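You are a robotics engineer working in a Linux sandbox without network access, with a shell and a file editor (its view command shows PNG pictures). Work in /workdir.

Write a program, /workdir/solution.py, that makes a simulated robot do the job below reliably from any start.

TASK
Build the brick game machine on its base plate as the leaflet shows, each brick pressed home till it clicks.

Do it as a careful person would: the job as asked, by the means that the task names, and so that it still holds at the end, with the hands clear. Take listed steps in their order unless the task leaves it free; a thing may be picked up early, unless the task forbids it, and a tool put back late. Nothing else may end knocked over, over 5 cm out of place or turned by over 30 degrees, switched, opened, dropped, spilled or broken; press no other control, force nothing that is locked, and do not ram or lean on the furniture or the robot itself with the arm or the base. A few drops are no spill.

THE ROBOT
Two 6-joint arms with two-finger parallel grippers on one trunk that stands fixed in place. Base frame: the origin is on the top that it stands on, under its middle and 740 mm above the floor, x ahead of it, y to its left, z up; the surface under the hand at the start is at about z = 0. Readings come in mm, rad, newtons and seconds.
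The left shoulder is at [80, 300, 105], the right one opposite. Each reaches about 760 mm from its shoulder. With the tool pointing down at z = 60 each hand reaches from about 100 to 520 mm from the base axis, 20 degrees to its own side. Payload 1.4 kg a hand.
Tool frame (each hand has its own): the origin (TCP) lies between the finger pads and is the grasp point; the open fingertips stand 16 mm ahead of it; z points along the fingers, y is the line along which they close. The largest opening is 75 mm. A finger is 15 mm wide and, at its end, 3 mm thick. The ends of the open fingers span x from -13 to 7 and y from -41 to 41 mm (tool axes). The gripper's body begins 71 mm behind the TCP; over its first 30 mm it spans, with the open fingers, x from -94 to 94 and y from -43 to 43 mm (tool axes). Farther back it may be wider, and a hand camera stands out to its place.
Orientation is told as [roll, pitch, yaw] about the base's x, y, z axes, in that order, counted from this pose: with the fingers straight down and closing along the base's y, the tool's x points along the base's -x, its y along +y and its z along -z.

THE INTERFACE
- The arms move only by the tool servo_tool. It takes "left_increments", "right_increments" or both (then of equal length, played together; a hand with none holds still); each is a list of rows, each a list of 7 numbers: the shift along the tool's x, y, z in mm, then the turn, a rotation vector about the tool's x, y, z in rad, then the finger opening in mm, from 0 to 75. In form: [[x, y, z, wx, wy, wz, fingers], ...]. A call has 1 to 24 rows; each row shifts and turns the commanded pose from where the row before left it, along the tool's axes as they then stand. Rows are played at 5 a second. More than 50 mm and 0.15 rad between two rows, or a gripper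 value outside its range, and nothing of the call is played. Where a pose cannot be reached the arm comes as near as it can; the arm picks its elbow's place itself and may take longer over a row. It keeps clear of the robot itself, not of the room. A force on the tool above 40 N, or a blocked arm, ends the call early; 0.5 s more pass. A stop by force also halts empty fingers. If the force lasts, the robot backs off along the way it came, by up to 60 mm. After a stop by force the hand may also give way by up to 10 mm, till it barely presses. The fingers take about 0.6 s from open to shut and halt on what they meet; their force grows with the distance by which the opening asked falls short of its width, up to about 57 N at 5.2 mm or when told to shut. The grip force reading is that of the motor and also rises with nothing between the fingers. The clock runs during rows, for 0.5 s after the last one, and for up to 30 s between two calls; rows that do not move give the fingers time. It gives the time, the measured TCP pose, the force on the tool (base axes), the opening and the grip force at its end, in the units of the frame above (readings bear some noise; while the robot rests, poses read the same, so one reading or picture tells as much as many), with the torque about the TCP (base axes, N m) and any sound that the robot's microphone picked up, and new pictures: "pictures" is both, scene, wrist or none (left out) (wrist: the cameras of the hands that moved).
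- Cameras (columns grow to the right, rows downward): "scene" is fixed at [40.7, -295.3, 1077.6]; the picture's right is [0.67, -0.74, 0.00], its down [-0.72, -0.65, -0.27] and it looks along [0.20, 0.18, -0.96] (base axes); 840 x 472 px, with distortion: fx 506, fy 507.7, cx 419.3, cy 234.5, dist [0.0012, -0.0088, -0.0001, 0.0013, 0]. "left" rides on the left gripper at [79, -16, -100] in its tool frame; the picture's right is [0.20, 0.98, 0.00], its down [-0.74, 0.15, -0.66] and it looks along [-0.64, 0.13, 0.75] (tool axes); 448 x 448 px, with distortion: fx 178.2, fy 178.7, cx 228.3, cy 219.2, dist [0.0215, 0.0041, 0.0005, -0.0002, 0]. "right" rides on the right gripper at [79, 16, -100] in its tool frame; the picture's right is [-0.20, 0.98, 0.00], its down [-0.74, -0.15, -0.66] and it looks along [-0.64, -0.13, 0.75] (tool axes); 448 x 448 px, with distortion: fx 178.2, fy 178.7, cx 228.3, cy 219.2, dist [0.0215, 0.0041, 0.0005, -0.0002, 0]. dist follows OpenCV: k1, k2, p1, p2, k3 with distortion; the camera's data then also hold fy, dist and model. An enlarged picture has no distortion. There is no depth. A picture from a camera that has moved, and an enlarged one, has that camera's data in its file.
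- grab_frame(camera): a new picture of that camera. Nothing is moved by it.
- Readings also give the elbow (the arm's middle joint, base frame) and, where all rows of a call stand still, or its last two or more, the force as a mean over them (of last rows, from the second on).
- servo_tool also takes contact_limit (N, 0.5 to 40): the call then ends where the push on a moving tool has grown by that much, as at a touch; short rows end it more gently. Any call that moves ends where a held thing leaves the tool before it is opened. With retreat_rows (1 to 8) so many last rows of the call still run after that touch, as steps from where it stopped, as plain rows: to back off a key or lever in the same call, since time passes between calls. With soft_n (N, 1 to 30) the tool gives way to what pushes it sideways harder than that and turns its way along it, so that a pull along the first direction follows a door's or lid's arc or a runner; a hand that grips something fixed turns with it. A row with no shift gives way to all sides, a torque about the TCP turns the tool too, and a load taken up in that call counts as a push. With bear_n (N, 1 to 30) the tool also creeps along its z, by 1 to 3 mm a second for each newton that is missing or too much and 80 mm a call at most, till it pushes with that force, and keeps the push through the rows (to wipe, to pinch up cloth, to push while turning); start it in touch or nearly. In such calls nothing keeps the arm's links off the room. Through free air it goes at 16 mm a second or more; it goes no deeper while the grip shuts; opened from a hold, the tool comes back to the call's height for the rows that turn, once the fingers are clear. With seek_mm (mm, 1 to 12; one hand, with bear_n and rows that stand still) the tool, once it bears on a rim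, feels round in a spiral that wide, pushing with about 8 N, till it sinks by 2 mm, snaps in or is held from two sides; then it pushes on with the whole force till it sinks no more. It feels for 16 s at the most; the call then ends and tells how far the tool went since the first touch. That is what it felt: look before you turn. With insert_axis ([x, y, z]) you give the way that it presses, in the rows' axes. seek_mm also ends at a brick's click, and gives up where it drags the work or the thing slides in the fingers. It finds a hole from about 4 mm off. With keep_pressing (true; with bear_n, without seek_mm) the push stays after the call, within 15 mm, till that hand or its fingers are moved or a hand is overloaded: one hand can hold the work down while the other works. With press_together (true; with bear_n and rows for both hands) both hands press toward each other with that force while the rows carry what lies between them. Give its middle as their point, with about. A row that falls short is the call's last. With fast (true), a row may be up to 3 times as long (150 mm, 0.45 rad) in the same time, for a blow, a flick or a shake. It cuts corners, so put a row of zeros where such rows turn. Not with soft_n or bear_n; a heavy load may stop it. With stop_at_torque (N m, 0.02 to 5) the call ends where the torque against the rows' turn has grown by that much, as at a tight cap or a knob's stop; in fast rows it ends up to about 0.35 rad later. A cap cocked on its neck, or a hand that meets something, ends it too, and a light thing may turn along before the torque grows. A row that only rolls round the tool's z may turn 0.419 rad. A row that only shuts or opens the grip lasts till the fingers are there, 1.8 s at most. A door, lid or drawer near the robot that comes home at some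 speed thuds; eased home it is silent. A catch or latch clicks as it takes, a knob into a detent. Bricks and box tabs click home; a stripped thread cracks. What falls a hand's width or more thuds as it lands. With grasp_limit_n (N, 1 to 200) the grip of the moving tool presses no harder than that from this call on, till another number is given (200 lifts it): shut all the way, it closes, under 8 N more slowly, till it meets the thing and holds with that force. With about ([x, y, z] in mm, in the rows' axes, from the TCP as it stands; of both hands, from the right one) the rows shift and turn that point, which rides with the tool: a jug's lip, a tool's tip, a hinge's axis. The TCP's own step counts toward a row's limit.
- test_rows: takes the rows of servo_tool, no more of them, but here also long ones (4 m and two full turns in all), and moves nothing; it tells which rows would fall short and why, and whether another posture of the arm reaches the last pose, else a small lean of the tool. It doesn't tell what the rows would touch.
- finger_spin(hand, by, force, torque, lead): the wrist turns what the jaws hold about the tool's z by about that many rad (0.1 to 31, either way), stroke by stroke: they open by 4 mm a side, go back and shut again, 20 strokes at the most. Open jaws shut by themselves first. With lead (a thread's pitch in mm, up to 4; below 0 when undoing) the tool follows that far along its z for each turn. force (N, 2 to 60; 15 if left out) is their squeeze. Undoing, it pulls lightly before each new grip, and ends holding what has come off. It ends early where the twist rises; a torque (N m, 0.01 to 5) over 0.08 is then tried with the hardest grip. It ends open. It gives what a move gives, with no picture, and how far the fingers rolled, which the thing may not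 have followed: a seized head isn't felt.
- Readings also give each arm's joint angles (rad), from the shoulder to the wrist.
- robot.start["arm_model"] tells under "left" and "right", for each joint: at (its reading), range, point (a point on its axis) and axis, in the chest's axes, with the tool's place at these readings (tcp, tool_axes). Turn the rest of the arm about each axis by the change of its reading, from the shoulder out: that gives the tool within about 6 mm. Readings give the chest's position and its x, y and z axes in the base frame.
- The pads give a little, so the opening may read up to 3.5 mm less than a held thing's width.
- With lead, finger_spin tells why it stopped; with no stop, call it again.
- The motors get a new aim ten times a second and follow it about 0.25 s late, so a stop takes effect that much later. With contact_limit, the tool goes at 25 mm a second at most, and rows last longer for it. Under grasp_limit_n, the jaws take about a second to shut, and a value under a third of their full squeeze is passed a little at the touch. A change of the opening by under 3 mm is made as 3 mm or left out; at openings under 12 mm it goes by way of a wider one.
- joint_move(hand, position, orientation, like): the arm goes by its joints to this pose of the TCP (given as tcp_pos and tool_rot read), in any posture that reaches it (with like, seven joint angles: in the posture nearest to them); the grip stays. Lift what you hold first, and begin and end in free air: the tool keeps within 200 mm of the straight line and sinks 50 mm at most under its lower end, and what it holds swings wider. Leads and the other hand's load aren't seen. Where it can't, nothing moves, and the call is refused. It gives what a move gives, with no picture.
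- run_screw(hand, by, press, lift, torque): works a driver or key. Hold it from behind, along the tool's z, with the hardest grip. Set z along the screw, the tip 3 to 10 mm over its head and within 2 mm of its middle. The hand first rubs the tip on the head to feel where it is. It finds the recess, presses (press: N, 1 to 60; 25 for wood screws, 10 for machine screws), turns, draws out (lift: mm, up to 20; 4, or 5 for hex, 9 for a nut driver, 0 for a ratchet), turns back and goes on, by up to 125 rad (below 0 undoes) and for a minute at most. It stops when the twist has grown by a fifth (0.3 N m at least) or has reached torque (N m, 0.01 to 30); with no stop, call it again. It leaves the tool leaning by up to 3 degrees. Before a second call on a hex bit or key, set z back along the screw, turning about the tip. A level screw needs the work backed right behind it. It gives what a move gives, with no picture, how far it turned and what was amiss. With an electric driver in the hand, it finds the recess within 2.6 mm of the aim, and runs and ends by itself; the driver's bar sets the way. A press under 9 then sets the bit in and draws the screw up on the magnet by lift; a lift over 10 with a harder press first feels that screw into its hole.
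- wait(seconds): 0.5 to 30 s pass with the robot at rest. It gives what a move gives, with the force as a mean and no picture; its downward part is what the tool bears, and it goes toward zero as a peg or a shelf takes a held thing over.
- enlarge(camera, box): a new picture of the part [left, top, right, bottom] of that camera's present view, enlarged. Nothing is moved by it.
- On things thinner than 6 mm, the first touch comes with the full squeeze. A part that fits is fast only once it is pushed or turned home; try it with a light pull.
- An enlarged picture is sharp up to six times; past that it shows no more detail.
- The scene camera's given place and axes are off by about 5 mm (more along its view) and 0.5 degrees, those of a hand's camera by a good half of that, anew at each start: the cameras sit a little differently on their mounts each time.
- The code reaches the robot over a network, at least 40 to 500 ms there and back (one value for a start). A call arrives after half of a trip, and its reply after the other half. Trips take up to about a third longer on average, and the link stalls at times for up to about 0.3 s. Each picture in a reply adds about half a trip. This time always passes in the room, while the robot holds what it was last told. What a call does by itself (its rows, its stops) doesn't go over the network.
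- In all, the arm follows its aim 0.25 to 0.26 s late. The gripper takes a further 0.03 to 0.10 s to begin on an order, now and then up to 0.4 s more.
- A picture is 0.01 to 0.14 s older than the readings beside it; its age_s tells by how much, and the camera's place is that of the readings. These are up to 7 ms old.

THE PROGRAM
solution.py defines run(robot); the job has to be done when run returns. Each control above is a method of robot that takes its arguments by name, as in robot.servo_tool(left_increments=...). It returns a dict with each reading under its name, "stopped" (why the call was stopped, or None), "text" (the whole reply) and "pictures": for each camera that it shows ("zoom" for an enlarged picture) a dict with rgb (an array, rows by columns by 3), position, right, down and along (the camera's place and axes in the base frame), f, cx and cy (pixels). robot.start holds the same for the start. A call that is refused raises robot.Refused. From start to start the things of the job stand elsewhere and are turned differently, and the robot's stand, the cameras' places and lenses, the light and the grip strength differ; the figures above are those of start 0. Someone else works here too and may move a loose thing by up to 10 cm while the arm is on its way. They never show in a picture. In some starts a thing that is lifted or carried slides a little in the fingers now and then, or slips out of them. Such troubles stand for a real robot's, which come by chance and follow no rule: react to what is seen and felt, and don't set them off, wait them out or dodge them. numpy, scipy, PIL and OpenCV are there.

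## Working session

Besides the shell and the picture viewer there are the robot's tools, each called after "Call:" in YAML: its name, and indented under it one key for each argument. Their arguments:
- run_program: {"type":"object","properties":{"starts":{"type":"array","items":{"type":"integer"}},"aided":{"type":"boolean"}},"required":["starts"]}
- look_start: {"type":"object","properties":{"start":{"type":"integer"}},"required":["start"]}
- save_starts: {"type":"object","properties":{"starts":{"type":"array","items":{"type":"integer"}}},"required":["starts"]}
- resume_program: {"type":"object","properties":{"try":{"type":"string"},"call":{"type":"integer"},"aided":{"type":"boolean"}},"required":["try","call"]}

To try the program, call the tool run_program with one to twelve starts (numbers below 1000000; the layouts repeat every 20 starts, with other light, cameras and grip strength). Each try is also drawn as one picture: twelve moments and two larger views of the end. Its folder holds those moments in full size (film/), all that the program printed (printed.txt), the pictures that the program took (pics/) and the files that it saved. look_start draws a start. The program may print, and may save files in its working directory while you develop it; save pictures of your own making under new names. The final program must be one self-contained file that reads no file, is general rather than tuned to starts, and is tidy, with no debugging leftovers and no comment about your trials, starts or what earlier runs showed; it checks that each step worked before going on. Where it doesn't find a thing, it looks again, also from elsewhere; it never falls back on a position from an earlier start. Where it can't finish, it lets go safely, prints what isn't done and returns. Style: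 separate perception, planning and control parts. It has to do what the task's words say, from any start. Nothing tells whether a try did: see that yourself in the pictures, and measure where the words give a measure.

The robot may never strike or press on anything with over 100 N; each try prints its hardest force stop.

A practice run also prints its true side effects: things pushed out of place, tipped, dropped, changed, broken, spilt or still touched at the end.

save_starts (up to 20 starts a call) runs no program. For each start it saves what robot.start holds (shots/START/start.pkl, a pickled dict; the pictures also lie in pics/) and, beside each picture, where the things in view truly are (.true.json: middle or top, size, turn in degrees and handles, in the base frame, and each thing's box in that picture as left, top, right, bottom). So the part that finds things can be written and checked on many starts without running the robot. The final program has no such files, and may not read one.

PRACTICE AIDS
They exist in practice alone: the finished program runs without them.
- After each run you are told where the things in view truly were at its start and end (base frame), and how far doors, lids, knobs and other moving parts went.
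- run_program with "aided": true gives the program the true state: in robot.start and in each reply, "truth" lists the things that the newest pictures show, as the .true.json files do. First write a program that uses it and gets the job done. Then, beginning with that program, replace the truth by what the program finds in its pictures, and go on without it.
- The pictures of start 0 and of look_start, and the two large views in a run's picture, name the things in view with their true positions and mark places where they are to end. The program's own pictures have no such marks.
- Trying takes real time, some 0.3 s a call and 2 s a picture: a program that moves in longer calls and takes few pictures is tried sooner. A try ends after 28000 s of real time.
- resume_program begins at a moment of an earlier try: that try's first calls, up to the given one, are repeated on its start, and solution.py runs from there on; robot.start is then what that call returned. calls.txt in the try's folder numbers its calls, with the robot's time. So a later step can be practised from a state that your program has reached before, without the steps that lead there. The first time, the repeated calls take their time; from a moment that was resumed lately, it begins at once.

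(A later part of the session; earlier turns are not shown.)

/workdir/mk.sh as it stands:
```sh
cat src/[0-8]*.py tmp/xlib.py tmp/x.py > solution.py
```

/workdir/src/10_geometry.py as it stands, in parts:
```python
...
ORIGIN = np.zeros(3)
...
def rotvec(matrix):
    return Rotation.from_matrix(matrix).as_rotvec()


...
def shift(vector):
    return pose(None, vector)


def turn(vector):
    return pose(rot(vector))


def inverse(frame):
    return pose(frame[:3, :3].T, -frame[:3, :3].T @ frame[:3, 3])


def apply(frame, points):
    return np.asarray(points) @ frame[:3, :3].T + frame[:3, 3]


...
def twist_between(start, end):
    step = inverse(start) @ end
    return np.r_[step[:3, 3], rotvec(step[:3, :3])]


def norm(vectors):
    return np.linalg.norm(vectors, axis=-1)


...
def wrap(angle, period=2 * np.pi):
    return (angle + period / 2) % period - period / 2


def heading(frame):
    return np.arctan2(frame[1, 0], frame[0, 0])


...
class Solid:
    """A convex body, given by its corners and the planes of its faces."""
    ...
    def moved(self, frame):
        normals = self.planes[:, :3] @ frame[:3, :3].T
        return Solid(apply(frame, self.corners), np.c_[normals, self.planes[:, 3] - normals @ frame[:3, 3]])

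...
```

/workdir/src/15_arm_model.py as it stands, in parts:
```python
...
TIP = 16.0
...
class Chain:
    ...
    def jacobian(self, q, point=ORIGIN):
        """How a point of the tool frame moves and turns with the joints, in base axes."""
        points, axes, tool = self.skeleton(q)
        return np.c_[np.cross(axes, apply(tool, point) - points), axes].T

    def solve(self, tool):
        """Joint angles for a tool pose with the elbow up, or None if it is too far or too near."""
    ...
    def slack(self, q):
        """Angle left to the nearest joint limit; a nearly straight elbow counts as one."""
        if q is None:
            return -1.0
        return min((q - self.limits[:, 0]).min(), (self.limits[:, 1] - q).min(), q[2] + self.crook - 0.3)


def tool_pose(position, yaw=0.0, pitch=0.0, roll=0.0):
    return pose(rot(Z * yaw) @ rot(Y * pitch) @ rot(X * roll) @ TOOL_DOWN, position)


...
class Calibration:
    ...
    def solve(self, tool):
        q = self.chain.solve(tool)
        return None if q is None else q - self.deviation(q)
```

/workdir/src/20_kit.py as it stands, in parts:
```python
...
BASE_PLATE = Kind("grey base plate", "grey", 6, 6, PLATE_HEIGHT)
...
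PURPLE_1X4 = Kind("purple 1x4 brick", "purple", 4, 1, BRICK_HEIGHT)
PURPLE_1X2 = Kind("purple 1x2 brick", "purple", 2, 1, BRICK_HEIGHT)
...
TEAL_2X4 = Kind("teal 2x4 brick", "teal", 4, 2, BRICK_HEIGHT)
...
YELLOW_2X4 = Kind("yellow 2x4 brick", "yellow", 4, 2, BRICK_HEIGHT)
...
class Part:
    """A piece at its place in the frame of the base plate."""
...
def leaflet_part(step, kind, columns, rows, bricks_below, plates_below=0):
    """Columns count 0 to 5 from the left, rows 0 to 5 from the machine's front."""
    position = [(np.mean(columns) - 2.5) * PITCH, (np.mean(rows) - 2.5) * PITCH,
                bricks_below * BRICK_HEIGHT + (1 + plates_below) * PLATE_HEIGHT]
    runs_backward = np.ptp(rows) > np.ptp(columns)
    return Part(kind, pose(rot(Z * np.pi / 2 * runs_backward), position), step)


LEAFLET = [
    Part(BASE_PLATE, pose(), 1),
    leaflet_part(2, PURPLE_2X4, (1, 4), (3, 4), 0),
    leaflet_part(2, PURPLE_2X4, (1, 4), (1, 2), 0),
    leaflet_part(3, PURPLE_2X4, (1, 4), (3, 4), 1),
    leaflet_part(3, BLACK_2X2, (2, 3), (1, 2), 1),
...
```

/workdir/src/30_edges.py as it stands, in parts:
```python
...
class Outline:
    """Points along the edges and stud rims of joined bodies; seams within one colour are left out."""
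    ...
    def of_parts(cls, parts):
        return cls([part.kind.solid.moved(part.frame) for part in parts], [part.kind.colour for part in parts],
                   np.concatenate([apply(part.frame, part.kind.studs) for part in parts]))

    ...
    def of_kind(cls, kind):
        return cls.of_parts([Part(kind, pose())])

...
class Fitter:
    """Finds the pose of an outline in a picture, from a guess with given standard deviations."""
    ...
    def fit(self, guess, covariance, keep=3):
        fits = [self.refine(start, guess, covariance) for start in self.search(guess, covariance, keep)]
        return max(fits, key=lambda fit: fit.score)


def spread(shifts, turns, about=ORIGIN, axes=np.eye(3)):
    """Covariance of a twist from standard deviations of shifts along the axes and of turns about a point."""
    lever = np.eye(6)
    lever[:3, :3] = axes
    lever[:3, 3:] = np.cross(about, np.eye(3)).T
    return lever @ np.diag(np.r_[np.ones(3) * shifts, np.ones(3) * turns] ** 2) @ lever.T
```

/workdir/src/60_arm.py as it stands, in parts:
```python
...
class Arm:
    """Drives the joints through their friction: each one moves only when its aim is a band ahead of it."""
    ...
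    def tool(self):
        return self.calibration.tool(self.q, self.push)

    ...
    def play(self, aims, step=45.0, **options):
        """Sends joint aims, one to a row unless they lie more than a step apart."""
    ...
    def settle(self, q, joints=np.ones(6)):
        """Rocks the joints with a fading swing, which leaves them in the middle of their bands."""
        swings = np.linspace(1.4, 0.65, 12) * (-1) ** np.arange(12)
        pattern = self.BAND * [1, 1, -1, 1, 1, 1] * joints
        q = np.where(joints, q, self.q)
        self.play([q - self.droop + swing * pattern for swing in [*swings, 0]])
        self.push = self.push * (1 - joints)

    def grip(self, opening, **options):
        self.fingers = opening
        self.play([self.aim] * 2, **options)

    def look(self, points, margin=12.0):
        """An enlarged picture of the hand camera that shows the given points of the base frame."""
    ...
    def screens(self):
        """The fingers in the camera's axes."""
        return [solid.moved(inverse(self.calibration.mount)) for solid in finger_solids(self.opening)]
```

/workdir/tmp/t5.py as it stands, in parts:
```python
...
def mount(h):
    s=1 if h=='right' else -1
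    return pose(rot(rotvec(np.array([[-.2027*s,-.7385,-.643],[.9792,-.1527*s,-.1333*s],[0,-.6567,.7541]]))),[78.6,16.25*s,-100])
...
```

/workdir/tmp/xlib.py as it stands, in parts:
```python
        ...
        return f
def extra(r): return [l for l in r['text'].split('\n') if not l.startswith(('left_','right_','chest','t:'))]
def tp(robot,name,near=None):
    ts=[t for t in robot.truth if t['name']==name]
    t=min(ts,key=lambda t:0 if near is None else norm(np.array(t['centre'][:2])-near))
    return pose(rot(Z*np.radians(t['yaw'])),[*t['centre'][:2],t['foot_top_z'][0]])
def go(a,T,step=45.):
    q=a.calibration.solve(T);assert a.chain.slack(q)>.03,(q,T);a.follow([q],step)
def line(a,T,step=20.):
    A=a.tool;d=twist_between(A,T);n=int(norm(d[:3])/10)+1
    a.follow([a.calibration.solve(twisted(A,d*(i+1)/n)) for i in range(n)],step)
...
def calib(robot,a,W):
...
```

Call:
run_program:
  starts: [18]
  aided: true

```text
start 18: the program ran to its end; ended at 65 s after 35 calls; force stops 0; side effects: none; picture: runs/011_start18/film.png
truly, at the start (base frame, mm): grey base plate middle [272.0, -10.0, 14.0], turned 105.0 degrees; purple two-by-four brick middle [268.0, 194.0, 21.0], turned 41.0 degrees; purple two-by-four brick middle [423.0, 291.0, 21.0], turned -172.0 degrees; black two-by-two brick middle [348.0, 171.0, 21.0], turned 120.0 degrees; purple two-by-four brick middle [341.0, 287.0, 21.0], turned 113.0 degrees; purple one-by-two brick middle [250.0, -364.0, 21.0], turned -106.0 degrees; purple one-by-two brick middle [61.0, -126.0, 12.0], turned -17.0 degrees; purple two-by-four brick middle [431.0, 169.0, 21.0], turned -170.0 degrees; purple two-by-four brick middle [313.0, 376.0, 20.0], turned -69.0 degrees; purple one-by-four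 brick middle [184.0, -303.0, 21.0], turned 110.0 degrees; teal two-by-four sloped brick middle [312.0, -354.0, 21.0], turned 139.0 degrees; black two-by-four building plate middle [435.0, -291.0, 14.0], turned -22.0 degrees; teal two-by-four brick middle [277.0, -189.0, 21.0], turned -50.0 degrees; purple one-by-four brick middle [189.0, 137.0, 21.0], turned 83.0 degrees; yellow two-by-four brick middle [356.0, -200.0, 21.0], turned -38.0 degrees; beige project board middle [325.0, -29.0, 5.0], turned -90.0 degrees
truly, at the end (base frame, mm): grey base plate middle [272.0, -10.0, 14.0], turned 105.0 degrees; purple two-by-four brick middle [268.0, 194.0, 21.0], turned 41.0 degrees; purple two-by-four brick middle [423.0, 291.0, 21.0], turned -172.0 degrees; black two-by-two brick middle [348.0, 171.0, 21.0], turned 120.0 degrees; purple two-by-four brick middle [341.0, 287.0, 21.0], turned 113.0 degrees; purple one-by-two brick middle [250.0, -364.0, 21.0], turned -106.0 degrees; purple one-by-two brick middle [61.0, -126.0, 12.0], turned -17.0 degrees; purple two-by-four brick middle [431.0, 169.0, 21.0], turned -170.0 degrees; purple two-by-four brick middle [313.0, 376.0, 20.0], turned -69.0 degrees; purple one-by-four brick middle [184.0, -303.0, 21.0], turned 110.0 degrees; teal two-by-four sloped brick middle [312.0, -354.0, 21.0], turned 139.0 degrees; black two-by-four building plate middle [435.0, -291.0, 14.0], turned -22.0 degrees; teal two-by-four brick middle [287.0, -7.0, 31.0], turned -75.0 degrees; purple one-by-four brick middle [189.0, 137.0, 21.0], turned 83.0 degrees; yellow two-by-four brick middle [356.0, -200.0, 21.0], turned -38.0 degrees; beige project board middle [325.0, -29.0, 5.0], turned -90.0 degrees
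mount 0.5888115096746831 [ 2.36 -4.26  3.41 -0.   -0.   -0.  ]
offsets [  0.     0.75 -16.87  20.54 -18.98  20.69] [3.43 2.21 0.   0.   0.   0.01] [-0.39  0.25  0.13]
0.8488949338229707 0.7807708214470906 [-4.14 -2.08 -0.69 -0.02 -0.01 -0.02]
grasp err [ 2.79  0.43 -1.29 -0.    0.01 -0.  ]
63.1 51.0 ["right joints allow a turn about the tool's z of: [2.269, -1.92]"]
high 0.83 0.70 rel [-2.01  1.7  22.4   1.26  0.44  1.8 ] inhand [ 0.32  4.27 -0.55  0.75  0.11  1.56] W [267.22  -7.7    8.95]
hover 0.83 0.70 rel [-0.09 -2.93 13.05  0.12 -0.35  0.08] inhand [ 0.35  4.17 -0.44  0.76 -0.01  1.42] W [268.65  -6.39   8.95]
landing [-2.14 -3.42  4.  ]
landing [-1.21 -2.72  4.  ]
landing [-1.06 -2.34  4.  ]
landing [-0.73 -0.72  4.  ]
F 0 [ 0.02 17.22  0.26  0.17 -0.75  0.54] [-5.1, -5.8, 1.8] ["right joints allow a turn about the tool's z of: [1.396, -2.793]"]
press 0.84 0.68 rel [ 0.9  -0.63  4.25 -0.74 -0.87 -0.23] inhand [ 0.46  4.29 -0.56  0.85 -0.18  1.25] W [268.19  -6.15   8.77]
open 0.85 0.70 rel [ 0.75 -0.4   3.48  0.57 -0.27 -0.22] inhand [ 0.31  4.5  -1.29  2.11  0.56  1.3 ] W [268.35  -6.04   9.39]
```

```bash
cd /workdir; sed -i "s/if not l.startswith(('left_','right_','chest','t:'))\]/if not l.startswith(('left_','right_','chest','t:')) and 'joints allow' not in l]/" tmp/xlib.py
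cat >> tmp/xlib.py <<'EOF'
class Ex:
    def __init__(s,robot,a,W): s.robot=robot;s.a=a;s.W=W;s.parts=LEAFLET[:1];s.O=Outline.of_parts(s.parts);s.T0=robot.truth
    def pick(s,K,name,G,near=None,dyaw=0):
        a=s.a;s.robot.truth=s.T0;B=tp(s.robot,name,near)@turn(Z*dyaw);s.K=K;s.G=G;s.H=inverse(G);a.fingers=75
        n=min(K.symmetry,4);B=max([B@turn(Z*2*np.pi*i/n) for i in range(n)],key=lambda B:min(a.chain.slack(a.calibration.solve(B@shift(z*Z)@G)) for z in (0,45)))
        go(a,B@shift(70*Z)@G);line(a,B@shift(40*Z)@G);p=a.look(apply(B,K.extremes),20)
        f=Fitter(p,Outline.of_kind(K),a.screens()).fit(inverse(p.frame)@B,spread([6,6,2],[.02,.02,.05]));B=p.frame@f.frame
        line(a,B@shift(20*Z)@G);s.aim(B,20,1.);s.drop(B,0,0);print('##',K.name,'%.2f'%f.score,'grasp err',twist_between(B@G,a.tool))
        a.grip(0);print('open',a.opening,a.reply[a.hand+'_grasp_force']);line(a,B@shift(70*Z)@G)
    def see(s,tag):
        a=s.a;K=s.K
        p=a.look(np.r_[apply(a.tool@s.H,K.extremes),apply(s.W,BASE_PLATE.extremes)],5)
        f=Fitter(p,Outline.of_kind(K),a.screens()).fit(inverse(a.calibration.mount)@s.H,spread(2,.04));s.H=a.calibration.mount@f.frame
        g=Fitter(p,s.O,a.screens()+[Solid(K.extremes).moved(f.frame)]).fit(inverse(p.frame)@s.W,spread(2,.01));s.W=p.frame@g.frame
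        print('   ',tag,'%.2f %.2f'%(f.score,g.score),'rel',(twist_between(g.frame@s.P,f.frame)*[1,1,1,57,57,57]).round(1),'hand',(twist_between(inverse(s.G),s.H)*[1,1,1,57,57,57]).round(1),'W',s.W[:3,3].round(1))
    def aim(s,T,h,tol):
        a=s.a;q=a.calibration.solve(T@inverse(s.H));J=a.chain.jacobian(q,s.H[:3,3]);q[1]+=h/J[2,1]
        for i in range(3):
            a.settle(q);e=a.q-q;a.droop=a.droop+.6*e
            if abs(e[[0,2]]).max()<.004 and abs(e[1])<.01:break
        m=np.array([0,0,0,1,1,1]);es=[]
        for i in range(8):
            C=a.tool@s.H;e=np.r_[T[:3,3]-C[:3,3],rotvec(T[:3,:3]@C[:3,:3].T)];J=a.chain.jacobian(a.q+np.eye(6)[1]*e[2]/J[2,1]/2,s.H[:3,3])
            r=e-J[:,1]*e[2]/J[2,1];es.append(round(float(norm(r[:2])+abs(r[5])*20),1))
            if es[-1]<tol:break
            d=np.linalg.solve(J[np.ix_([0,1,2,5],[1,3,4,5])],e[[0,1,2,5]]);q=a.q.copy();q[3:]+=d[1:]
            a.settle(q,m);a.droop=a.droop+.4*(a.q-q)*m
        print('aim',es)
    def drop(s,T,over,F):
        a=s.a;s.q0=a.q.copy();s.J=a.chain.jacobian(a.q,s.H[:3,3]);s.d=(T[2,3]-over-(a.tool@s.H)[2,3])/s.J[2,1];s.press(F)
    def press(s,F,n=4):
        a=s.a;a.play(list(np.linspace(a.aim,s.q0-a.droop+np.eye(6)[1]*(s.d+.025)-s.J[2]*F/a.STIFFNESS,n+1)[1:]))
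    def place(s,P,off,Fs=(0,6,12,18,24,30,35)):
        a=s.a;s.P=P
        go(a,s.W@P@shift(35*Z)@s.G);line(a,s.W@P@shift(18*Z)@s.G);s.see('high')
        s.aim(s.W@P@shift([*off,4]),7,3);s.see('hover');T=s.W@P@shift([*off,4]);s.aim(T,7,.6);s.drop(T,1,0);s.see('touch')
        for F in Fs[1:]:
            s.press(F);s.see(f"F{F} {a.reply[a.hand+'_contact_force']} {extra(a.reply)}")
            if extra(a.reply):break
        a.play([a.q-a.droop]);a.grip(min(75,a.opening+10));s.see('open');line(a,shift(40*Z)@a.tool)
        s.parts=s.parts+[Part(s.K,P)];s.O=Outline.of_parts(s.parts)
def grasp(z,yaw=np.pi/2,pitch=0): return shift([0,0,z])@tool_pose(ORIGIN,yaw,pitch)@shift([0,0,-TIP])
EOF
cat > tmp/x.py <<'EOF'
def main(robot):
    a=Arm(robot,'right');W=calib(robot,a,tp(robot,'grey base plate'))
    W=W@turn(Z*(wrap(heading(W)+np.pi/2,np.pi/2)-np.pi/2-heading(W)))
    robot.truth=robot.start['truth'];e=Ex(robot,a,W)
    e.pick(TEAL_2X4,'teal two-by-four brick',grasp(8));e.place(LEAFLET[1].frame,(0,0))
    e.pick(YELLOW_2X4,'yellow two-by-four brick',grasp(8));e.place(LEAFLET[2].frame,(1,-.5))
    e.pick(PURPLE_1X4,'purple one-by-four brick',grasp(8));e.place(leaflet_part(0,0,(1,4),(4,4),1).frame,(2,0))
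    e.pick(PURPLE_1X2,'purple one-by-two brick',grasp(8));e.place(leaflet_part(0,0,(1,2),(1,1),1).frame,(0,1.5))
EOF
sh mk.sh
```

```text
(no output)
```

Call:
run_program:
  starts: [18]
  aided: true

```text
start 18: the program crashed; ended at 187 s after 96 calls; force stops 0; side effects: none; picture: runs/012_start18/film.png
truly, at the start (base frame, mm): grey base plate middle [272.0, -10.0, 14.0], turned 105.0 degrees; purple two-by-four brick middle [268.0, 194.0, 21.0], turned 41.0 degrees; purple two-by-four brick middle [423.0, 291.0, 21.0], turned -172.0 degrees; black two-by-two brick middle [348.0, 171.0, 21.0], turned 120.0 degrees; purple two-by-four brick middle [341.0, 287.0, 21.0], turned 113.0 degrees; purple one-by-two brick middle [250.0, -364.0, 21.0], turned -106.0 degrees; purple one-by-two brick middle [61.0, -126.0, 12.0], turned -17.0 degrees; purple two-by-four brick middle [431.0, 169.0, 21.0], turned -170.0 degrees; purple two-by-four brick middle [313.0, 376.0, 20.0], turned -69.0 degrees; purple one-by-four brick middle [184.0, -303.0, 21.0], turned 110.0 degrees; teal two-by-four sloped brick middle [312.0, -354.0, 21.0], turned 139.0 degrees; black two-by-four building plate middle [435.0, -291.0, 14.0], turned -22.0 degrees; teal two-by-four brick middle [277.0, -189.0, 21.0], turned -50.0 degrees; purple one-by-four brick middle [189.0, 137.0, 21.0], turned 83.0 degrees; yellow two-by-four brick middle [356.0, -200.0, 21.0], turned -38.0 degrees; beige project board middle [325.0, -29.0, 5.0], turned -90.0 degrees
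truly, at the end (base frame, mm): grey base plate middle [272.0, -10.0, 14.0], turned 105.0 degrees; purple two-by-four brick middle [268.0, 194.0, 21.0], turned 41.0 degrees; purple two-by-four brick middle [423.0, 291.0, 21.0], turned -172.0 degrees; black two-by-two brick middle [348.0, 171.0, 21.0], turned 120.0 degrees; purple two-by-four brick middle [341.0, 287.0, 21.0], turned 113.0 degrees; purple one-by-two brick middle [250.0, -364.0, 21.0], turned -106.0 degrees; purple one-by-two brick middle [61.0, -126.0, 12.0], turned -17.0 degrees; purple two-by-four brick middle [431.0, 169.0, 21.0], turned -170.0 degrees; purple two-by-four brick middle [313.0, 376.0, 20.0], turned -69.0 degrees; purple one-by-four brick middle [184.0, -303.0, 21.0], turned 110.0 degrees; teal two-by-four sloped brick middle [312.0, -354.0, 21.0], turned 139.0 degrees; black two-by-four building plate middle [435.0, -291.0, 14.0], turned -22.0 degrees; teal two-by-four brick middle [288.0, -6.0, 27.0], turned -75.0 degrees; purple one-by-four brick middle [189.0, 137.0, 21.0], turned 83.0 degrees; yellow two-by-four brick middle [257.0, -16.0, 31.0], turned -75.0 degrees; beige project board middle [325.0, -29.0, 5.0], turned -90.0 degrees
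7 0.74 rel [-0.8 -3.6 19.1 -0.6  0.6  0.9] hand [-0.1  1.4 -4.4 -0.4  0.2  0.2] W [269.4  -5.6   9.7]
aim [1.7]
    hover 0.85 0.75 rel [ 1.4 -1.9 10.3  0.4  0.4 -0.1] hand [-0.1  1.4 -4.5 -0.4  0.1  0.1] W [270.3  -4.3  10. ]
aim [0.7, 0.7, 0.6, 0.5]
    touch 0.86 0.73 rel [ 0.9  0.7 10.3  1.   0.7 -0. ] hand [-0.1  1.4 -4.4 -0.3  0.2  0.1] W [270.   -4.    9.4]
    F6 [0.5, 2.9, 6.5] [] 0.87 0.74 rel [ 1.5 -0.1  3.9  0.2 -0.  -0.1] hand [-0.1  1.4 -4.5 -0.3  0.1  0.1] W [269.8  -4.    9.3]
    F12 [0.5, 1.0, 9.9] [] 0.86 0.75 rel [ 1.5 -0.1  3.9  0.2 -0.  -0.1] hand [-0.1  1.4 -4.5 -0.3  0.1  0.1] W [269.7  -4.2   8.4]
    F18 [1.0, 2.0, 18.4] [] 0.86 0.75 rel [ 1.5 -0.1  3.8  0.2  0.1 -0.1] hand [-0.1  1.4 -4.5 -0.4  0.1  0.1] W [269.4  -4.3   7.7]
    F24 [-0.2, -0.1, 23.3] [] 0.88 0.74 rel [ 1.5 -0.1  3.9  0.1  0.1 -0.1] hand [-0.1  1.4 -4.5 -0.4  0.1  0.1] W [269.3  -4.4   7.5]
    F30 [0.9, 2.8, 29.2] [] 0.84 0.75 rel [ 1.5 -0.1  3.9  0.1  0.2 -0.1] hand [-0.1  1.4 -4.4 -0.4  0.2  0.1] W [267.5  -6.    4.8]
    F35 [-2.2, -0.3, 31.6] [] 0.86 0.75 rel [ 1.5 -0.1  3.8  0.1  0.1 -0.1] hand [-0.1  1.4 -4.5 -0.4  0.2  0.1] W [266.8  -6.6   2. ]
    open 0.88 0.75 rel [ 1.5 -0.   3.7  0.2 -0.  -0.2] hand [-0.1  1.4 -4.5 -0.5  0.1  0.1] W [269.1  -3.3  10. ]
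Traceback (most recent call last):
  File "solution.py", line 774, in run
    try: main(Spy(robot))
         ~~~~^^^^^^^^^^^^
  File "solution.py", line 824, in main
    e.pick(PURPLE_1X4,'purple one-by-four brick',grasp(8));e.place(leaflet_part(0,0,(1,4),(4,4),1).frame,(2,0))
    ~~~~~~^^^^^^^^^^^^^^^^^^^^^^^^^^^^^^^^^^^^^^^^^^^^^^^^
  File "solution.py", line 781, in pick
    go(a,B@shift(70*Z)@G);line(a,B@shift(40*Z)@G);p=a.look(apply(B,K.extremes),20)
                          ~~~~^^^^^^^^^^^^^^^^^^^
  File "solution.py", line 757, in line
    a.follow([a.calibration.solve(twisted(A,d*(i+1)/n)) for i in range(n)],step)
    ~~~~~~~~^^^^^^^^^^^^^^^^^^^^^^^^^^^^^^^^^^^^^^^^^^^^^^^^^^^^^^^^^^^^^^^^^^^^
  File "solution.py", line 708, in follow
    self.play(aims, step)
    ~~~~~~~~~^^^^^^^^^^^^
  File "solution.py", line 684, in play
    raise Setback(f"the {self.hand} arm was stopped: {self.reply['stopped'] or 'out of reach'}")
<run_path>.Setback: the right arm was stopped: out of reach
```

```bash
cd /workdir && ls -la . src tmp runs | head -100 && cat mk.sh
```

```text
.:
total 80
drwxr-xr-x  8 agent agent  4096 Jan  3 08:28 .
drwxr-xr-x 22 root  root   4096 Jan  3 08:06 ..
-rw-r--r--  1 agent agent    53 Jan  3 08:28 mk.sh
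drwxr-xr-x  2 agent agent  4096 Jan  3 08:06 pics
drwxr-xr-x 14 agent agent  4096 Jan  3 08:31 runs
drwxr-xr-x 22 agent agent  4096 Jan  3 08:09 shots
-rw-r--r--  1 agent agent 40119 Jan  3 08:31 solution.py
drwxr-xr-x  2 agent agent  4096 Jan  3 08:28 src
drwxr-xr-x  3 agent agent  4096 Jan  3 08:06 start0
drwxr-xr-x  2 agent agent  4096 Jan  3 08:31 tmp

runs:
total 56
drwxr-xr-x 14 agent agent 4096 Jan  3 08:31 .
drwxr-xr-x  8 agent agent 4096 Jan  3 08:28 ..
drwxr-xr-x  3 agent agent 4096 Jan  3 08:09 002_start1
drwxr-xr-x  4 agent agent 4096 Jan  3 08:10 003_start13
drwxr-xr-x  4 agent agent 4096 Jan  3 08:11 004_start13
drwxr-xr-x  4 agent agent 4096 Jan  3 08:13 005_start13
drwxr-xr-x  4 agent agent 4096 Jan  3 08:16 006_start16
drwxr-xr-x  4 agent agent 4096 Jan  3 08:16 006_start18
drwxr-xr-x  4 agent agent 4096 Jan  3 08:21 007_start18
drwxr-xr-x  4 agent agent 4096 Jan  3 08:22 008_start19
drwxr-xr-x  4 agent agent 4096 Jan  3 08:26 009_start19
drwxr-xr-x  4 agent agent 4096 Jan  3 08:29 010_start18
drwxr-xr-x  4 agent agent 4096 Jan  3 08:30 011_start18
drwxr-xr-x  4 agent agent 4096 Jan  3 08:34 012_start18

src:
total 56
drwxr-xr-x 2 agent agent  4096 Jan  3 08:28 .
drwxr-xr-x 8 agent agent  4096 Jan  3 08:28 ..
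-rw-r--r-- 1 agent agent   470 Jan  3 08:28 00_head.py
-rw-r--r-- 1 agent agent  2781 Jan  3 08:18 10_geometry.py
-rw-r--r-- 1 agent agent  5201 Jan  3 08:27 15_arm_model.py
-rw-r--r-- 1 agent agent  3993 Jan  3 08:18 20_kit.py
-rw-r--r-- 1 agent agent 14608 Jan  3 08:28 30_edges.py
-rw-r--r-- 1 agent agent  1832 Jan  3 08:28 36_calibrate.py
-rw-r--r-- 1 agent agent  5220 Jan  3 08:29 60_arm.py

tmp:
total 56932
drwxr-xr-x 2 agent agent     4096 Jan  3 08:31 .
drwxr-xr-x 8 agent agent     4096 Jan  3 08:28 ..
-rw-r--r-- 1 agent agent   657442 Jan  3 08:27 a.png
-rw-r--r-- 1 agent agent  1539498 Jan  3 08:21 b.png
-rw-r--r-- 1 agent agent 26882593 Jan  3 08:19 cal16.pkl
-rw-r--r-- 1 agent agent 26886817 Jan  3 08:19 cal18.pkl
-rw-r--r-- 1 agent agent      734 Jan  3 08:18 dev.py
-rw-r--r-- 1 agent agent      579 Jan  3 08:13 e1.py
-rw-r--r-- 1 agent agent     3949 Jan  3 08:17 fitplate.py
-rw-r--r-- 1 agent agent     1305 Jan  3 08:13 kin.py
-rw-r--r-- 1 agent agent      480 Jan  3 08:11 leaf.py
-rw-r--r-- 1 agent agent   675480 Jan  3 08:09 m0.jpg
-rw-r--r-- 1 agent agent   652745 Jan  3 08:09 m1.jpg
-rw-r--r-- 1 agent agent   685969 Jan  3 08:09 m2.jpg
-rw-r--r-- 1 agent agent   227709 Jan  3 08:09 m3.jpg
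-rw-r--r-- 1 agent agent     1502 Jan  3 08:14 model.py
-rw-r--r-- 1 agent agent      664 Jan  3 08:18 t1.py
-rw-r--r-- 1 agent agent     1987 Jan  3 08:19 t2.py
-rw-r--r-- 1 agent agent     1991 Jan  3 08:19 t3.py
-rw-r--r-- 1 agent agent     1704 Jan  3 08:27 t4.py
-rw-r--r-- 1 agent agent     1322 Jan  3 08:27 t5.py
-rw-r--r-- 1 agent agent      522 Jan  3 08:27 t6.py
-rw-r--r-- 1 agent agent      870 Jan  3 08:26 v.py
-rw-r--r-- 1 agent agent      615 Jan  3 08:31 x.py
-rw-r--r-- 1 agent agent     5399 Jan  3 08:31 xlib.py
cat src/[0-8]*.py tmp/xlib.py tmp/x.py > solution.py
```

```bash
cd /workdir && cat src/00_head.py src/10_geometry.py src/15_arm_model.py src/20_kit.py
```

```text
"""Builds the brick game machine of the leaflet on its base plate.

Lengths are in mm, angles in rad, forces in N. A pose is a 4 x 4 matrix; a
twist is a shift followed by a rotation vector, both in the axes of the pose
that it changes.
"""
import functools
import itertools
from dataclasses import dataclass, field

import cv2
import numpy as np
from scipy.optimize import least_squares
from scipy.spatial import ConvexHull
from scipy.spatial.transform import Rotation


# =============================================================================
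# Geometry
# =============================================================================

X, Y, Z = np.eye(3)
ORIGIN = np.zeros(3)


def rot(vector):
    return cv2.Rodrigues(np.asarray(vector, float))[0]


def rotvec(matrix):
    return Rotation.from_matrix(matrix).as_rotvec()


def pose(rotation=None, position=ORIGIN):
    result = np.eye(4)
    if rotation is not None:
        result[:3, :3] = rotation
    result[:3, 3] = position
    return result


def shift(vector):
    return pose(None, vector)


def turn(vector):
    return pose(rot(vector))


def inverse(frame):
    return pose(frame[:3, :3].T, -frame[:3, :3].T @ frame[:3, 3])


def apply(frame, points):
    return np.asarray(points) @ frame[:3, :3].T + frame[:3, 3]


def twisted(frame, twist):
    return frame @ pose(rot(twist[3:]), twist[:3])


def twist_between(start, end):
    step = inverse(start) @ end
    return np.r_[step[:3, 3], rotvec(step[:3, :3])]


def norm(vectors):
    return np.linalg.norm(vectors, axis=-1)


def unit(vectors):
    return vectors / np.maximum(norm(vectors), 1e-9)[..., None]


def wrap(angle, period=2 * np.pi):
    return (angle + period / 2) % period - period / 2


def heading(frame):
    return np.arctan2(frame[1, 0], frame[0, 0])


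def ring(count):
    angles = (np.arange(count) + 0.5) * 2 * np.pi / count
    return np.c_[np.cos(angles), np.sin(angles), np.zeros(count)]


def box(low, high):
    return np.array(list(itertools.product(*zip(low, high))), float)


class Solid:
    """A convex body, given by its corners and the planes of its faces."""

    def __init__(self, corners, planes=None):
        self.corners = np.asarray(corners, float)
        if planes is None:
            planes = np.unique(ConvexHull(self.corners).equations.round(6) + 0.0, axis=0)
        self.planes = planes

    def moved(self, frame):
        normals = self.planes[:, :3] @ frame[:3, :3].T
        return Solid(apply(frame, self.corners), np.c_[normals, self.planes[:, 3] - normals @ frame[:3, 3]])

    def distance(self, points):
        """How far the points lie outside of the farthest face plane."""
        return (points @ self.planes[:, :3].T + self.planes[:, 3]).max(-1)

    def blocks(self, points, eye, margin):
        """Whether the body, grown by the margin, lies between the points and the eye."""
        height = points @ self.planes[:, :3].T + self.planes[:, 3] - margin
        slope = (eye - points) @ self.planes[:, :3].T
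        slope[np.abs(slope) < 1e-9] = 1e-9
        crossing = -height / slope
        enter = np.where(slope < 0, crossing, 0).max(1)
        leave = np.where(slope > 0, crossing, 1).min(1)
        return np.maximum(enter, 0) < np.minimum(leave, 1)


# =============================================================================
# Models of the arms and grippers
# =============================================================================

HANDS = {"left": 1, "right": -1}
MOVING_JOINTS = [0, 1, 3, 4, 5, 6]
TOOL_DOWN = np.diag([-1.0, 1.0, -1.0])
FULL_OPENING = 75.0
TIP = 16.0
FINGER_SECTIONS = [(TIP, -5.5, 2.4), (-7.0, -23.3, 6.8), (-42.0, -58.0, 23.0), (-52.0, -95.0, 28.0)]


class Chain:
    """Kinematics of one arm: a turning base, three pitch joints, a sideways wrist joint and a roll."""

    def __init__(self, model, chest, side):
        at = np.array(model["at"])[MOVING_JOINTS]
        base, shoulder, elbow, wrist, hinge, roll = np.array(model["point"])[MOVING_JOINTS] + chest
        hinge_axis = unit(np.array(model["axis"][MOVING_JOINTS[4]]))
        crossing = hinge + hinge_axis * ((roll - hinge) @ hinge_axis)
        self.mirror = -side
        self.limits = np.array(model["range"])[MOVING_JOINTS]
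        self.base = np.r_[base[:2], shoulder[2]]
        self.shoulder = norm(shoulder - self.base)
        self.upper_arm, self.forearm, self.wrist = norm(elbow - shoulder), norm(wrist - elbow), norm(crossing - wrist)
        self.crook = np.arccos((wrist - elbow)[2] / self.forearm) - at[1] - at[2]
        self.tool = np.array(model["tool_axes"]) @ (np.array(model["tcp"]) + chest - crossing)

    def skeleton(self, q):
        """A point on each joint's axis, the axes, and the tool's pose."""
        facing = rot(Z * self.mirror * q[0])
        ahead, across = facing[:, 0], facing[:, 1]
        points = [self.base, self.base + ahead * self.shoulder]
        for length, angle in ((self.upper_arm, q[1]), (self.forearm, q[1] + q[2] + self.crook),
                              (self.wrist, q[1] + q[2] + q[3])):
            points.append(points[-1] + length * (ahead * np.sin(angle) + Z * np.cos(angle)))
        wrist = facing @ rot(Y * (q[1] + q[2] + q[3]))
        tool = wrist @ rot(X * self.mirror * (q[4] - np.pi / 2)) @ rot(Z * self.mirror * q[5])
        axes = [Z * self.mirror, across, across, across, wrist[:, 0] * self.mirror, tool[:, 2] * self.mirror]
        return np.array(points + points[-1:]), np.array(axes), pose(tool, points[-1] + tool @ self.tool)

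    def forward(self, q):
        return self.skeleton(q)[2]

    def jacobian(self, q, point=ORIGIN):
        """How a point of the tool frame moves and turns with the joints, in base axes."""
        points, axes, tool = self.skeleton(q)
        return np.c_[np.cross(axes, apply(tool, point) - points), axes].T

    def solve(self, tool):
        """Joint angles for a tool pose with the elbow up, or None if it is too far or too near."""
        x, y, z = apply(tool, -self.tool) - self.base
        bearing = np.arctan2(y, x)
        local = rot(-Z * bearing) @ tool[:3, :3]
        sideways = np.arcsin(np.clip(-local[1, 2], -1, 1))
        pitch = np.arctan2(local[0, 2], local[2, 2]) % (2 * np.pi)
        roll = heading(rot(-X * sideways) @ rot(-Y * pitch) @ local)
        out = np.hypot(x, y) - self.shoulder - self.wrist * np.sin(pitch)
        up = z - self.wrist * np.cos(pitch)
        cosine = (out ** 2 + up ** 2 - self.upper_arm ** 2 - self.forearm ** 2) / (2 * self.upper_arm * self.forearm)
        if abs(cosine) > 1:
            return None
        bend = np.arccos(cosine)
        lean = np.arctan2(out, up) - np.arctan2(self.forearm * np.sin(bend), self.upper_arm + self.forearm * cosine)
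        elbow = bend - self.crook
        return np.array([self.mirror * bearing, lean, elbow, pitch - lean - elbow,
                         np.pi / 2 + self.mirror * sideways, self.mirror * roll])

    def slack(self, q):
        """Angle left to the nearest joint limit; a nearly straight elbow counts as one."""
        if q is None:
            return -1.0
        return min((q - self.limits[:, 0]).min(), (self.limits[:, 1] - q).min(), q[2] + self.crook - 0.3)


def tool_pose(position, yaw=0.0, pitch=0.0, roll=0.0):
    return pose(rot(Z * yaw) @ rot(Y * pitch) @ rot(X * roll) @ TOOL_DOWN, position)


def finger_solids(opening, sections=3):
    """Both fingers in the tool frame, section by section from the tips."""
    return [Solid([(x, side * (opening / 2 + y), z) for z, back, thickness in FINGER_SECTIONS[k:k + 2]
                   for x in (back, 6.5) for y in (0, thickness)])
            for k in range(sections) for side in (-1, 1)]


class Calibration:
    """Where tool and hand camera truly are, given the motors' angles and the way each last pushed."""

    GEAR_PLAY = np.array([2.4, 0.8, 0.6, 2.0, 1.7, 1.2]) * 1e-3
    SAG_PER_MM = np.array([0, 8, 10, 0, 0, 0]) * 1e-3 / 300
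    HAND_CENTRE = np.array([-44.0, 0, -130.0])

    def __init__(self, chain, mount):
        self.chain, self.mount = chain, mount
        self.offsets = np.zeros(6)

    def deviation(self, q):
        return self.offsets - self.SAG_PER_MM * self.chain.jacobian(q, self.HAND_CENTRE)[2]

    def tool(self, q, push=0.0):
        return self.chain.forward(q + self.deviation(q) - self.GEAR_PLAY * push)

    def solve(self, tool):
        q = self.chain.solve(tool)
        return None if q is None else q - self.deviation(q)


# =============================================================================
# The kit and the leaflet
# =============================================================================

PITCH = 16.0
BRICK_HEIGHT = 19.2
PLATE_HEIGHT = 6.4
SLOPE_LIP = 3.2
SIDE_PLAY = 0.1
STUD_HEIGHT = 4.2
STUD_RADIUS = 4.7
HOLE_RADIUS = 2.9
BOARD_HEIGHT = 9.0


class Kind:
    """A sort of piece. Its frame lies in the middle of its foot, x along it and z up."""

    def __init__(self, name, colour, length, width, height, form="box"):
        self.name, self.colour, self.height, self.form = name, colour, height, form
        self.half = np.array([length, width]) * PITCH / 2 - SIDE_PLAY
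        a, b = self.half
        corners = box([-a, -b, 0], [a, b, height])
        self.studs = np.array([[(i - (length - 1) / 2) * PITCH, (j - (width - 1) / 2) * PITCH, height]
                               for i in range(length) for j in range(width)])
        self.symmetry = 4 if length == width else 2
        if form == "slope":
            profile = [(-b, 0), (-b, SLOPE_LIP), (0, height), (b, height), (b, 0)]
            corners = [(x, y, z) for x in (-a, a) for y, z in profile]
            self.studs = self.studs[self.studs[:, 1] > 0]
            self.symmetry = 1
        elif form == "round":
            corners = np.r_[ring(24) * a, ring(24) * a + height * Z]
            self.symmetry = 24
        self.solid = Solid(corners)
        self.centre = height / 2 * Z
        stud_tops = self.studs[:, None] + ring(8) * (STUD_RADIUS - 0.5) + STUD_HEIGHT * Z
        self.extremes = np.r_[self.solid.corners, stud_tops.reshape(-1, 3)]


BASE_PLATE = Kind("grey base plate", "grey", 6, 6, PLATE_HEIGHT)
PURPLE_2X4 = Kind("purple 2x4 brick", "purple", 4, 2, BRICK_HEIGHT)
PURPLE_1X4 = Kind("purple 1x4 brick", "purple", 4, 1, BRICK_HEIGHT)
PURPLE_1X2 = Kind("purple 1x2 brick", "purple", 2, 1, BRICK_HEIGHT)
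PURPLE_PLATE = Kind("purple 2x4 plate", "purple", 4, 2, PLATE_HEIGHT)
BLACK_2X2 = Kind("black 2x2 brick", "black", 2, 2, BRICK_HEIGHT)
BLACK_PLATE = Kind("black 2x4 plate", "black", 4, 2, PLATE_HEIGHT)
TEAL_2X4 = Kind("teal 2x4 brick", "teal", 4, 2, BRICK_HEIGHT)
TEAL_SLOPE = Kind("teal sloped brick", "teal", 4, 2, BRICK_HEIGHT, "slope")
YELLOW_2X4 = Kind("yellow 2x4 brick", "yellow", 4, 2, BRICK_HEIGHT)
WHITE_PLATE = Kind("white 1x2 plate", "white", 2, 1, PLATE_HEIGHT)
RED_ROUND = Kind("red round brick", "red", 1, 1, BRICK_HEIGHT, "round")


@dataclass(eq=False)
class Part:
    """A piece at its place in the frame of the base plate."""
    kind: Kind
    frame: np.ndarray
    step: int = 0


def leaflet_part(step, kind, columns, rows, bricks_below, plates_below=0):
    """Columns count 0 to 5 from the left, rows 0 to 5 from the machine's front."""
    position = [(np.mean(columns) - 2.5) * PITCH, (np.mean(rows) - 2.5) * PITCH,
                bricks_below * BRICK_HEIGHT + (1 + plates_below) * PLATE_HEIGHT]
    runs_backward = np.ptp(rows) > np.ptp(columns)
    return Part(kind, pose(rot(Z * np.pi / 2 * runs_backward), position), step)


LEAFLET = [
    Part(BASE_PLATE, pose(), 1),
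    leaflet_part(2, PURPLE_2X4, (1, 4), (3, 4), 0),
    leaflet_part(2, PURPLE_2X4, (1, 4), (1, 2), 0),
    leaflet_part(3, PURPLE_2X4, (1, 4), (3, 4), 1),
    leaflet_part(3, BLACK_2X2, (2, 3), (1, 2), 1),
    leaflet_part(4, PURPLE_1X2, (1, 1), (1, 2), 1),
    leaflet_part(4, PURPLE_1X2, (4, 4), (1, 2), 1),
    leaflet_part(5, PURPLE_2X4, (1, 2), (1, 4), 2),
    leaflet_part(5, PURPLE_2X4, (3, 4), (1, 4), 2),
    leaflet_part(6, TEAL_SLOPE, (1, 4), (2, 3), 3),
    leaflet_part(6, PURPLE_1X4, (1, 4), (4, 4), 3),
    leaflet_part(7, BLACK_PLATE, (1, 4), (0, 1), 3),
    leaflet_part(8, WHITE_PLATE, (3, 4), (0, 0), 3, 1),
    leaflet_part(8, RED_ROUND, (1, 1), (0, 0), 3, 1),
    leaflet_part(9, TEAL_2X4, (1, 4), (3, 4), 4),
    leaflet_part(10, YELLOW_2X4, (1, 4), (2, 3), 5),
    leaflet_part(10, PURPLE_1X4, (1, 4), (4, 4), 5),
    leaflet_part(11, PURPLE_PLATE, (1, 4), (3, 4), 6),
]
```

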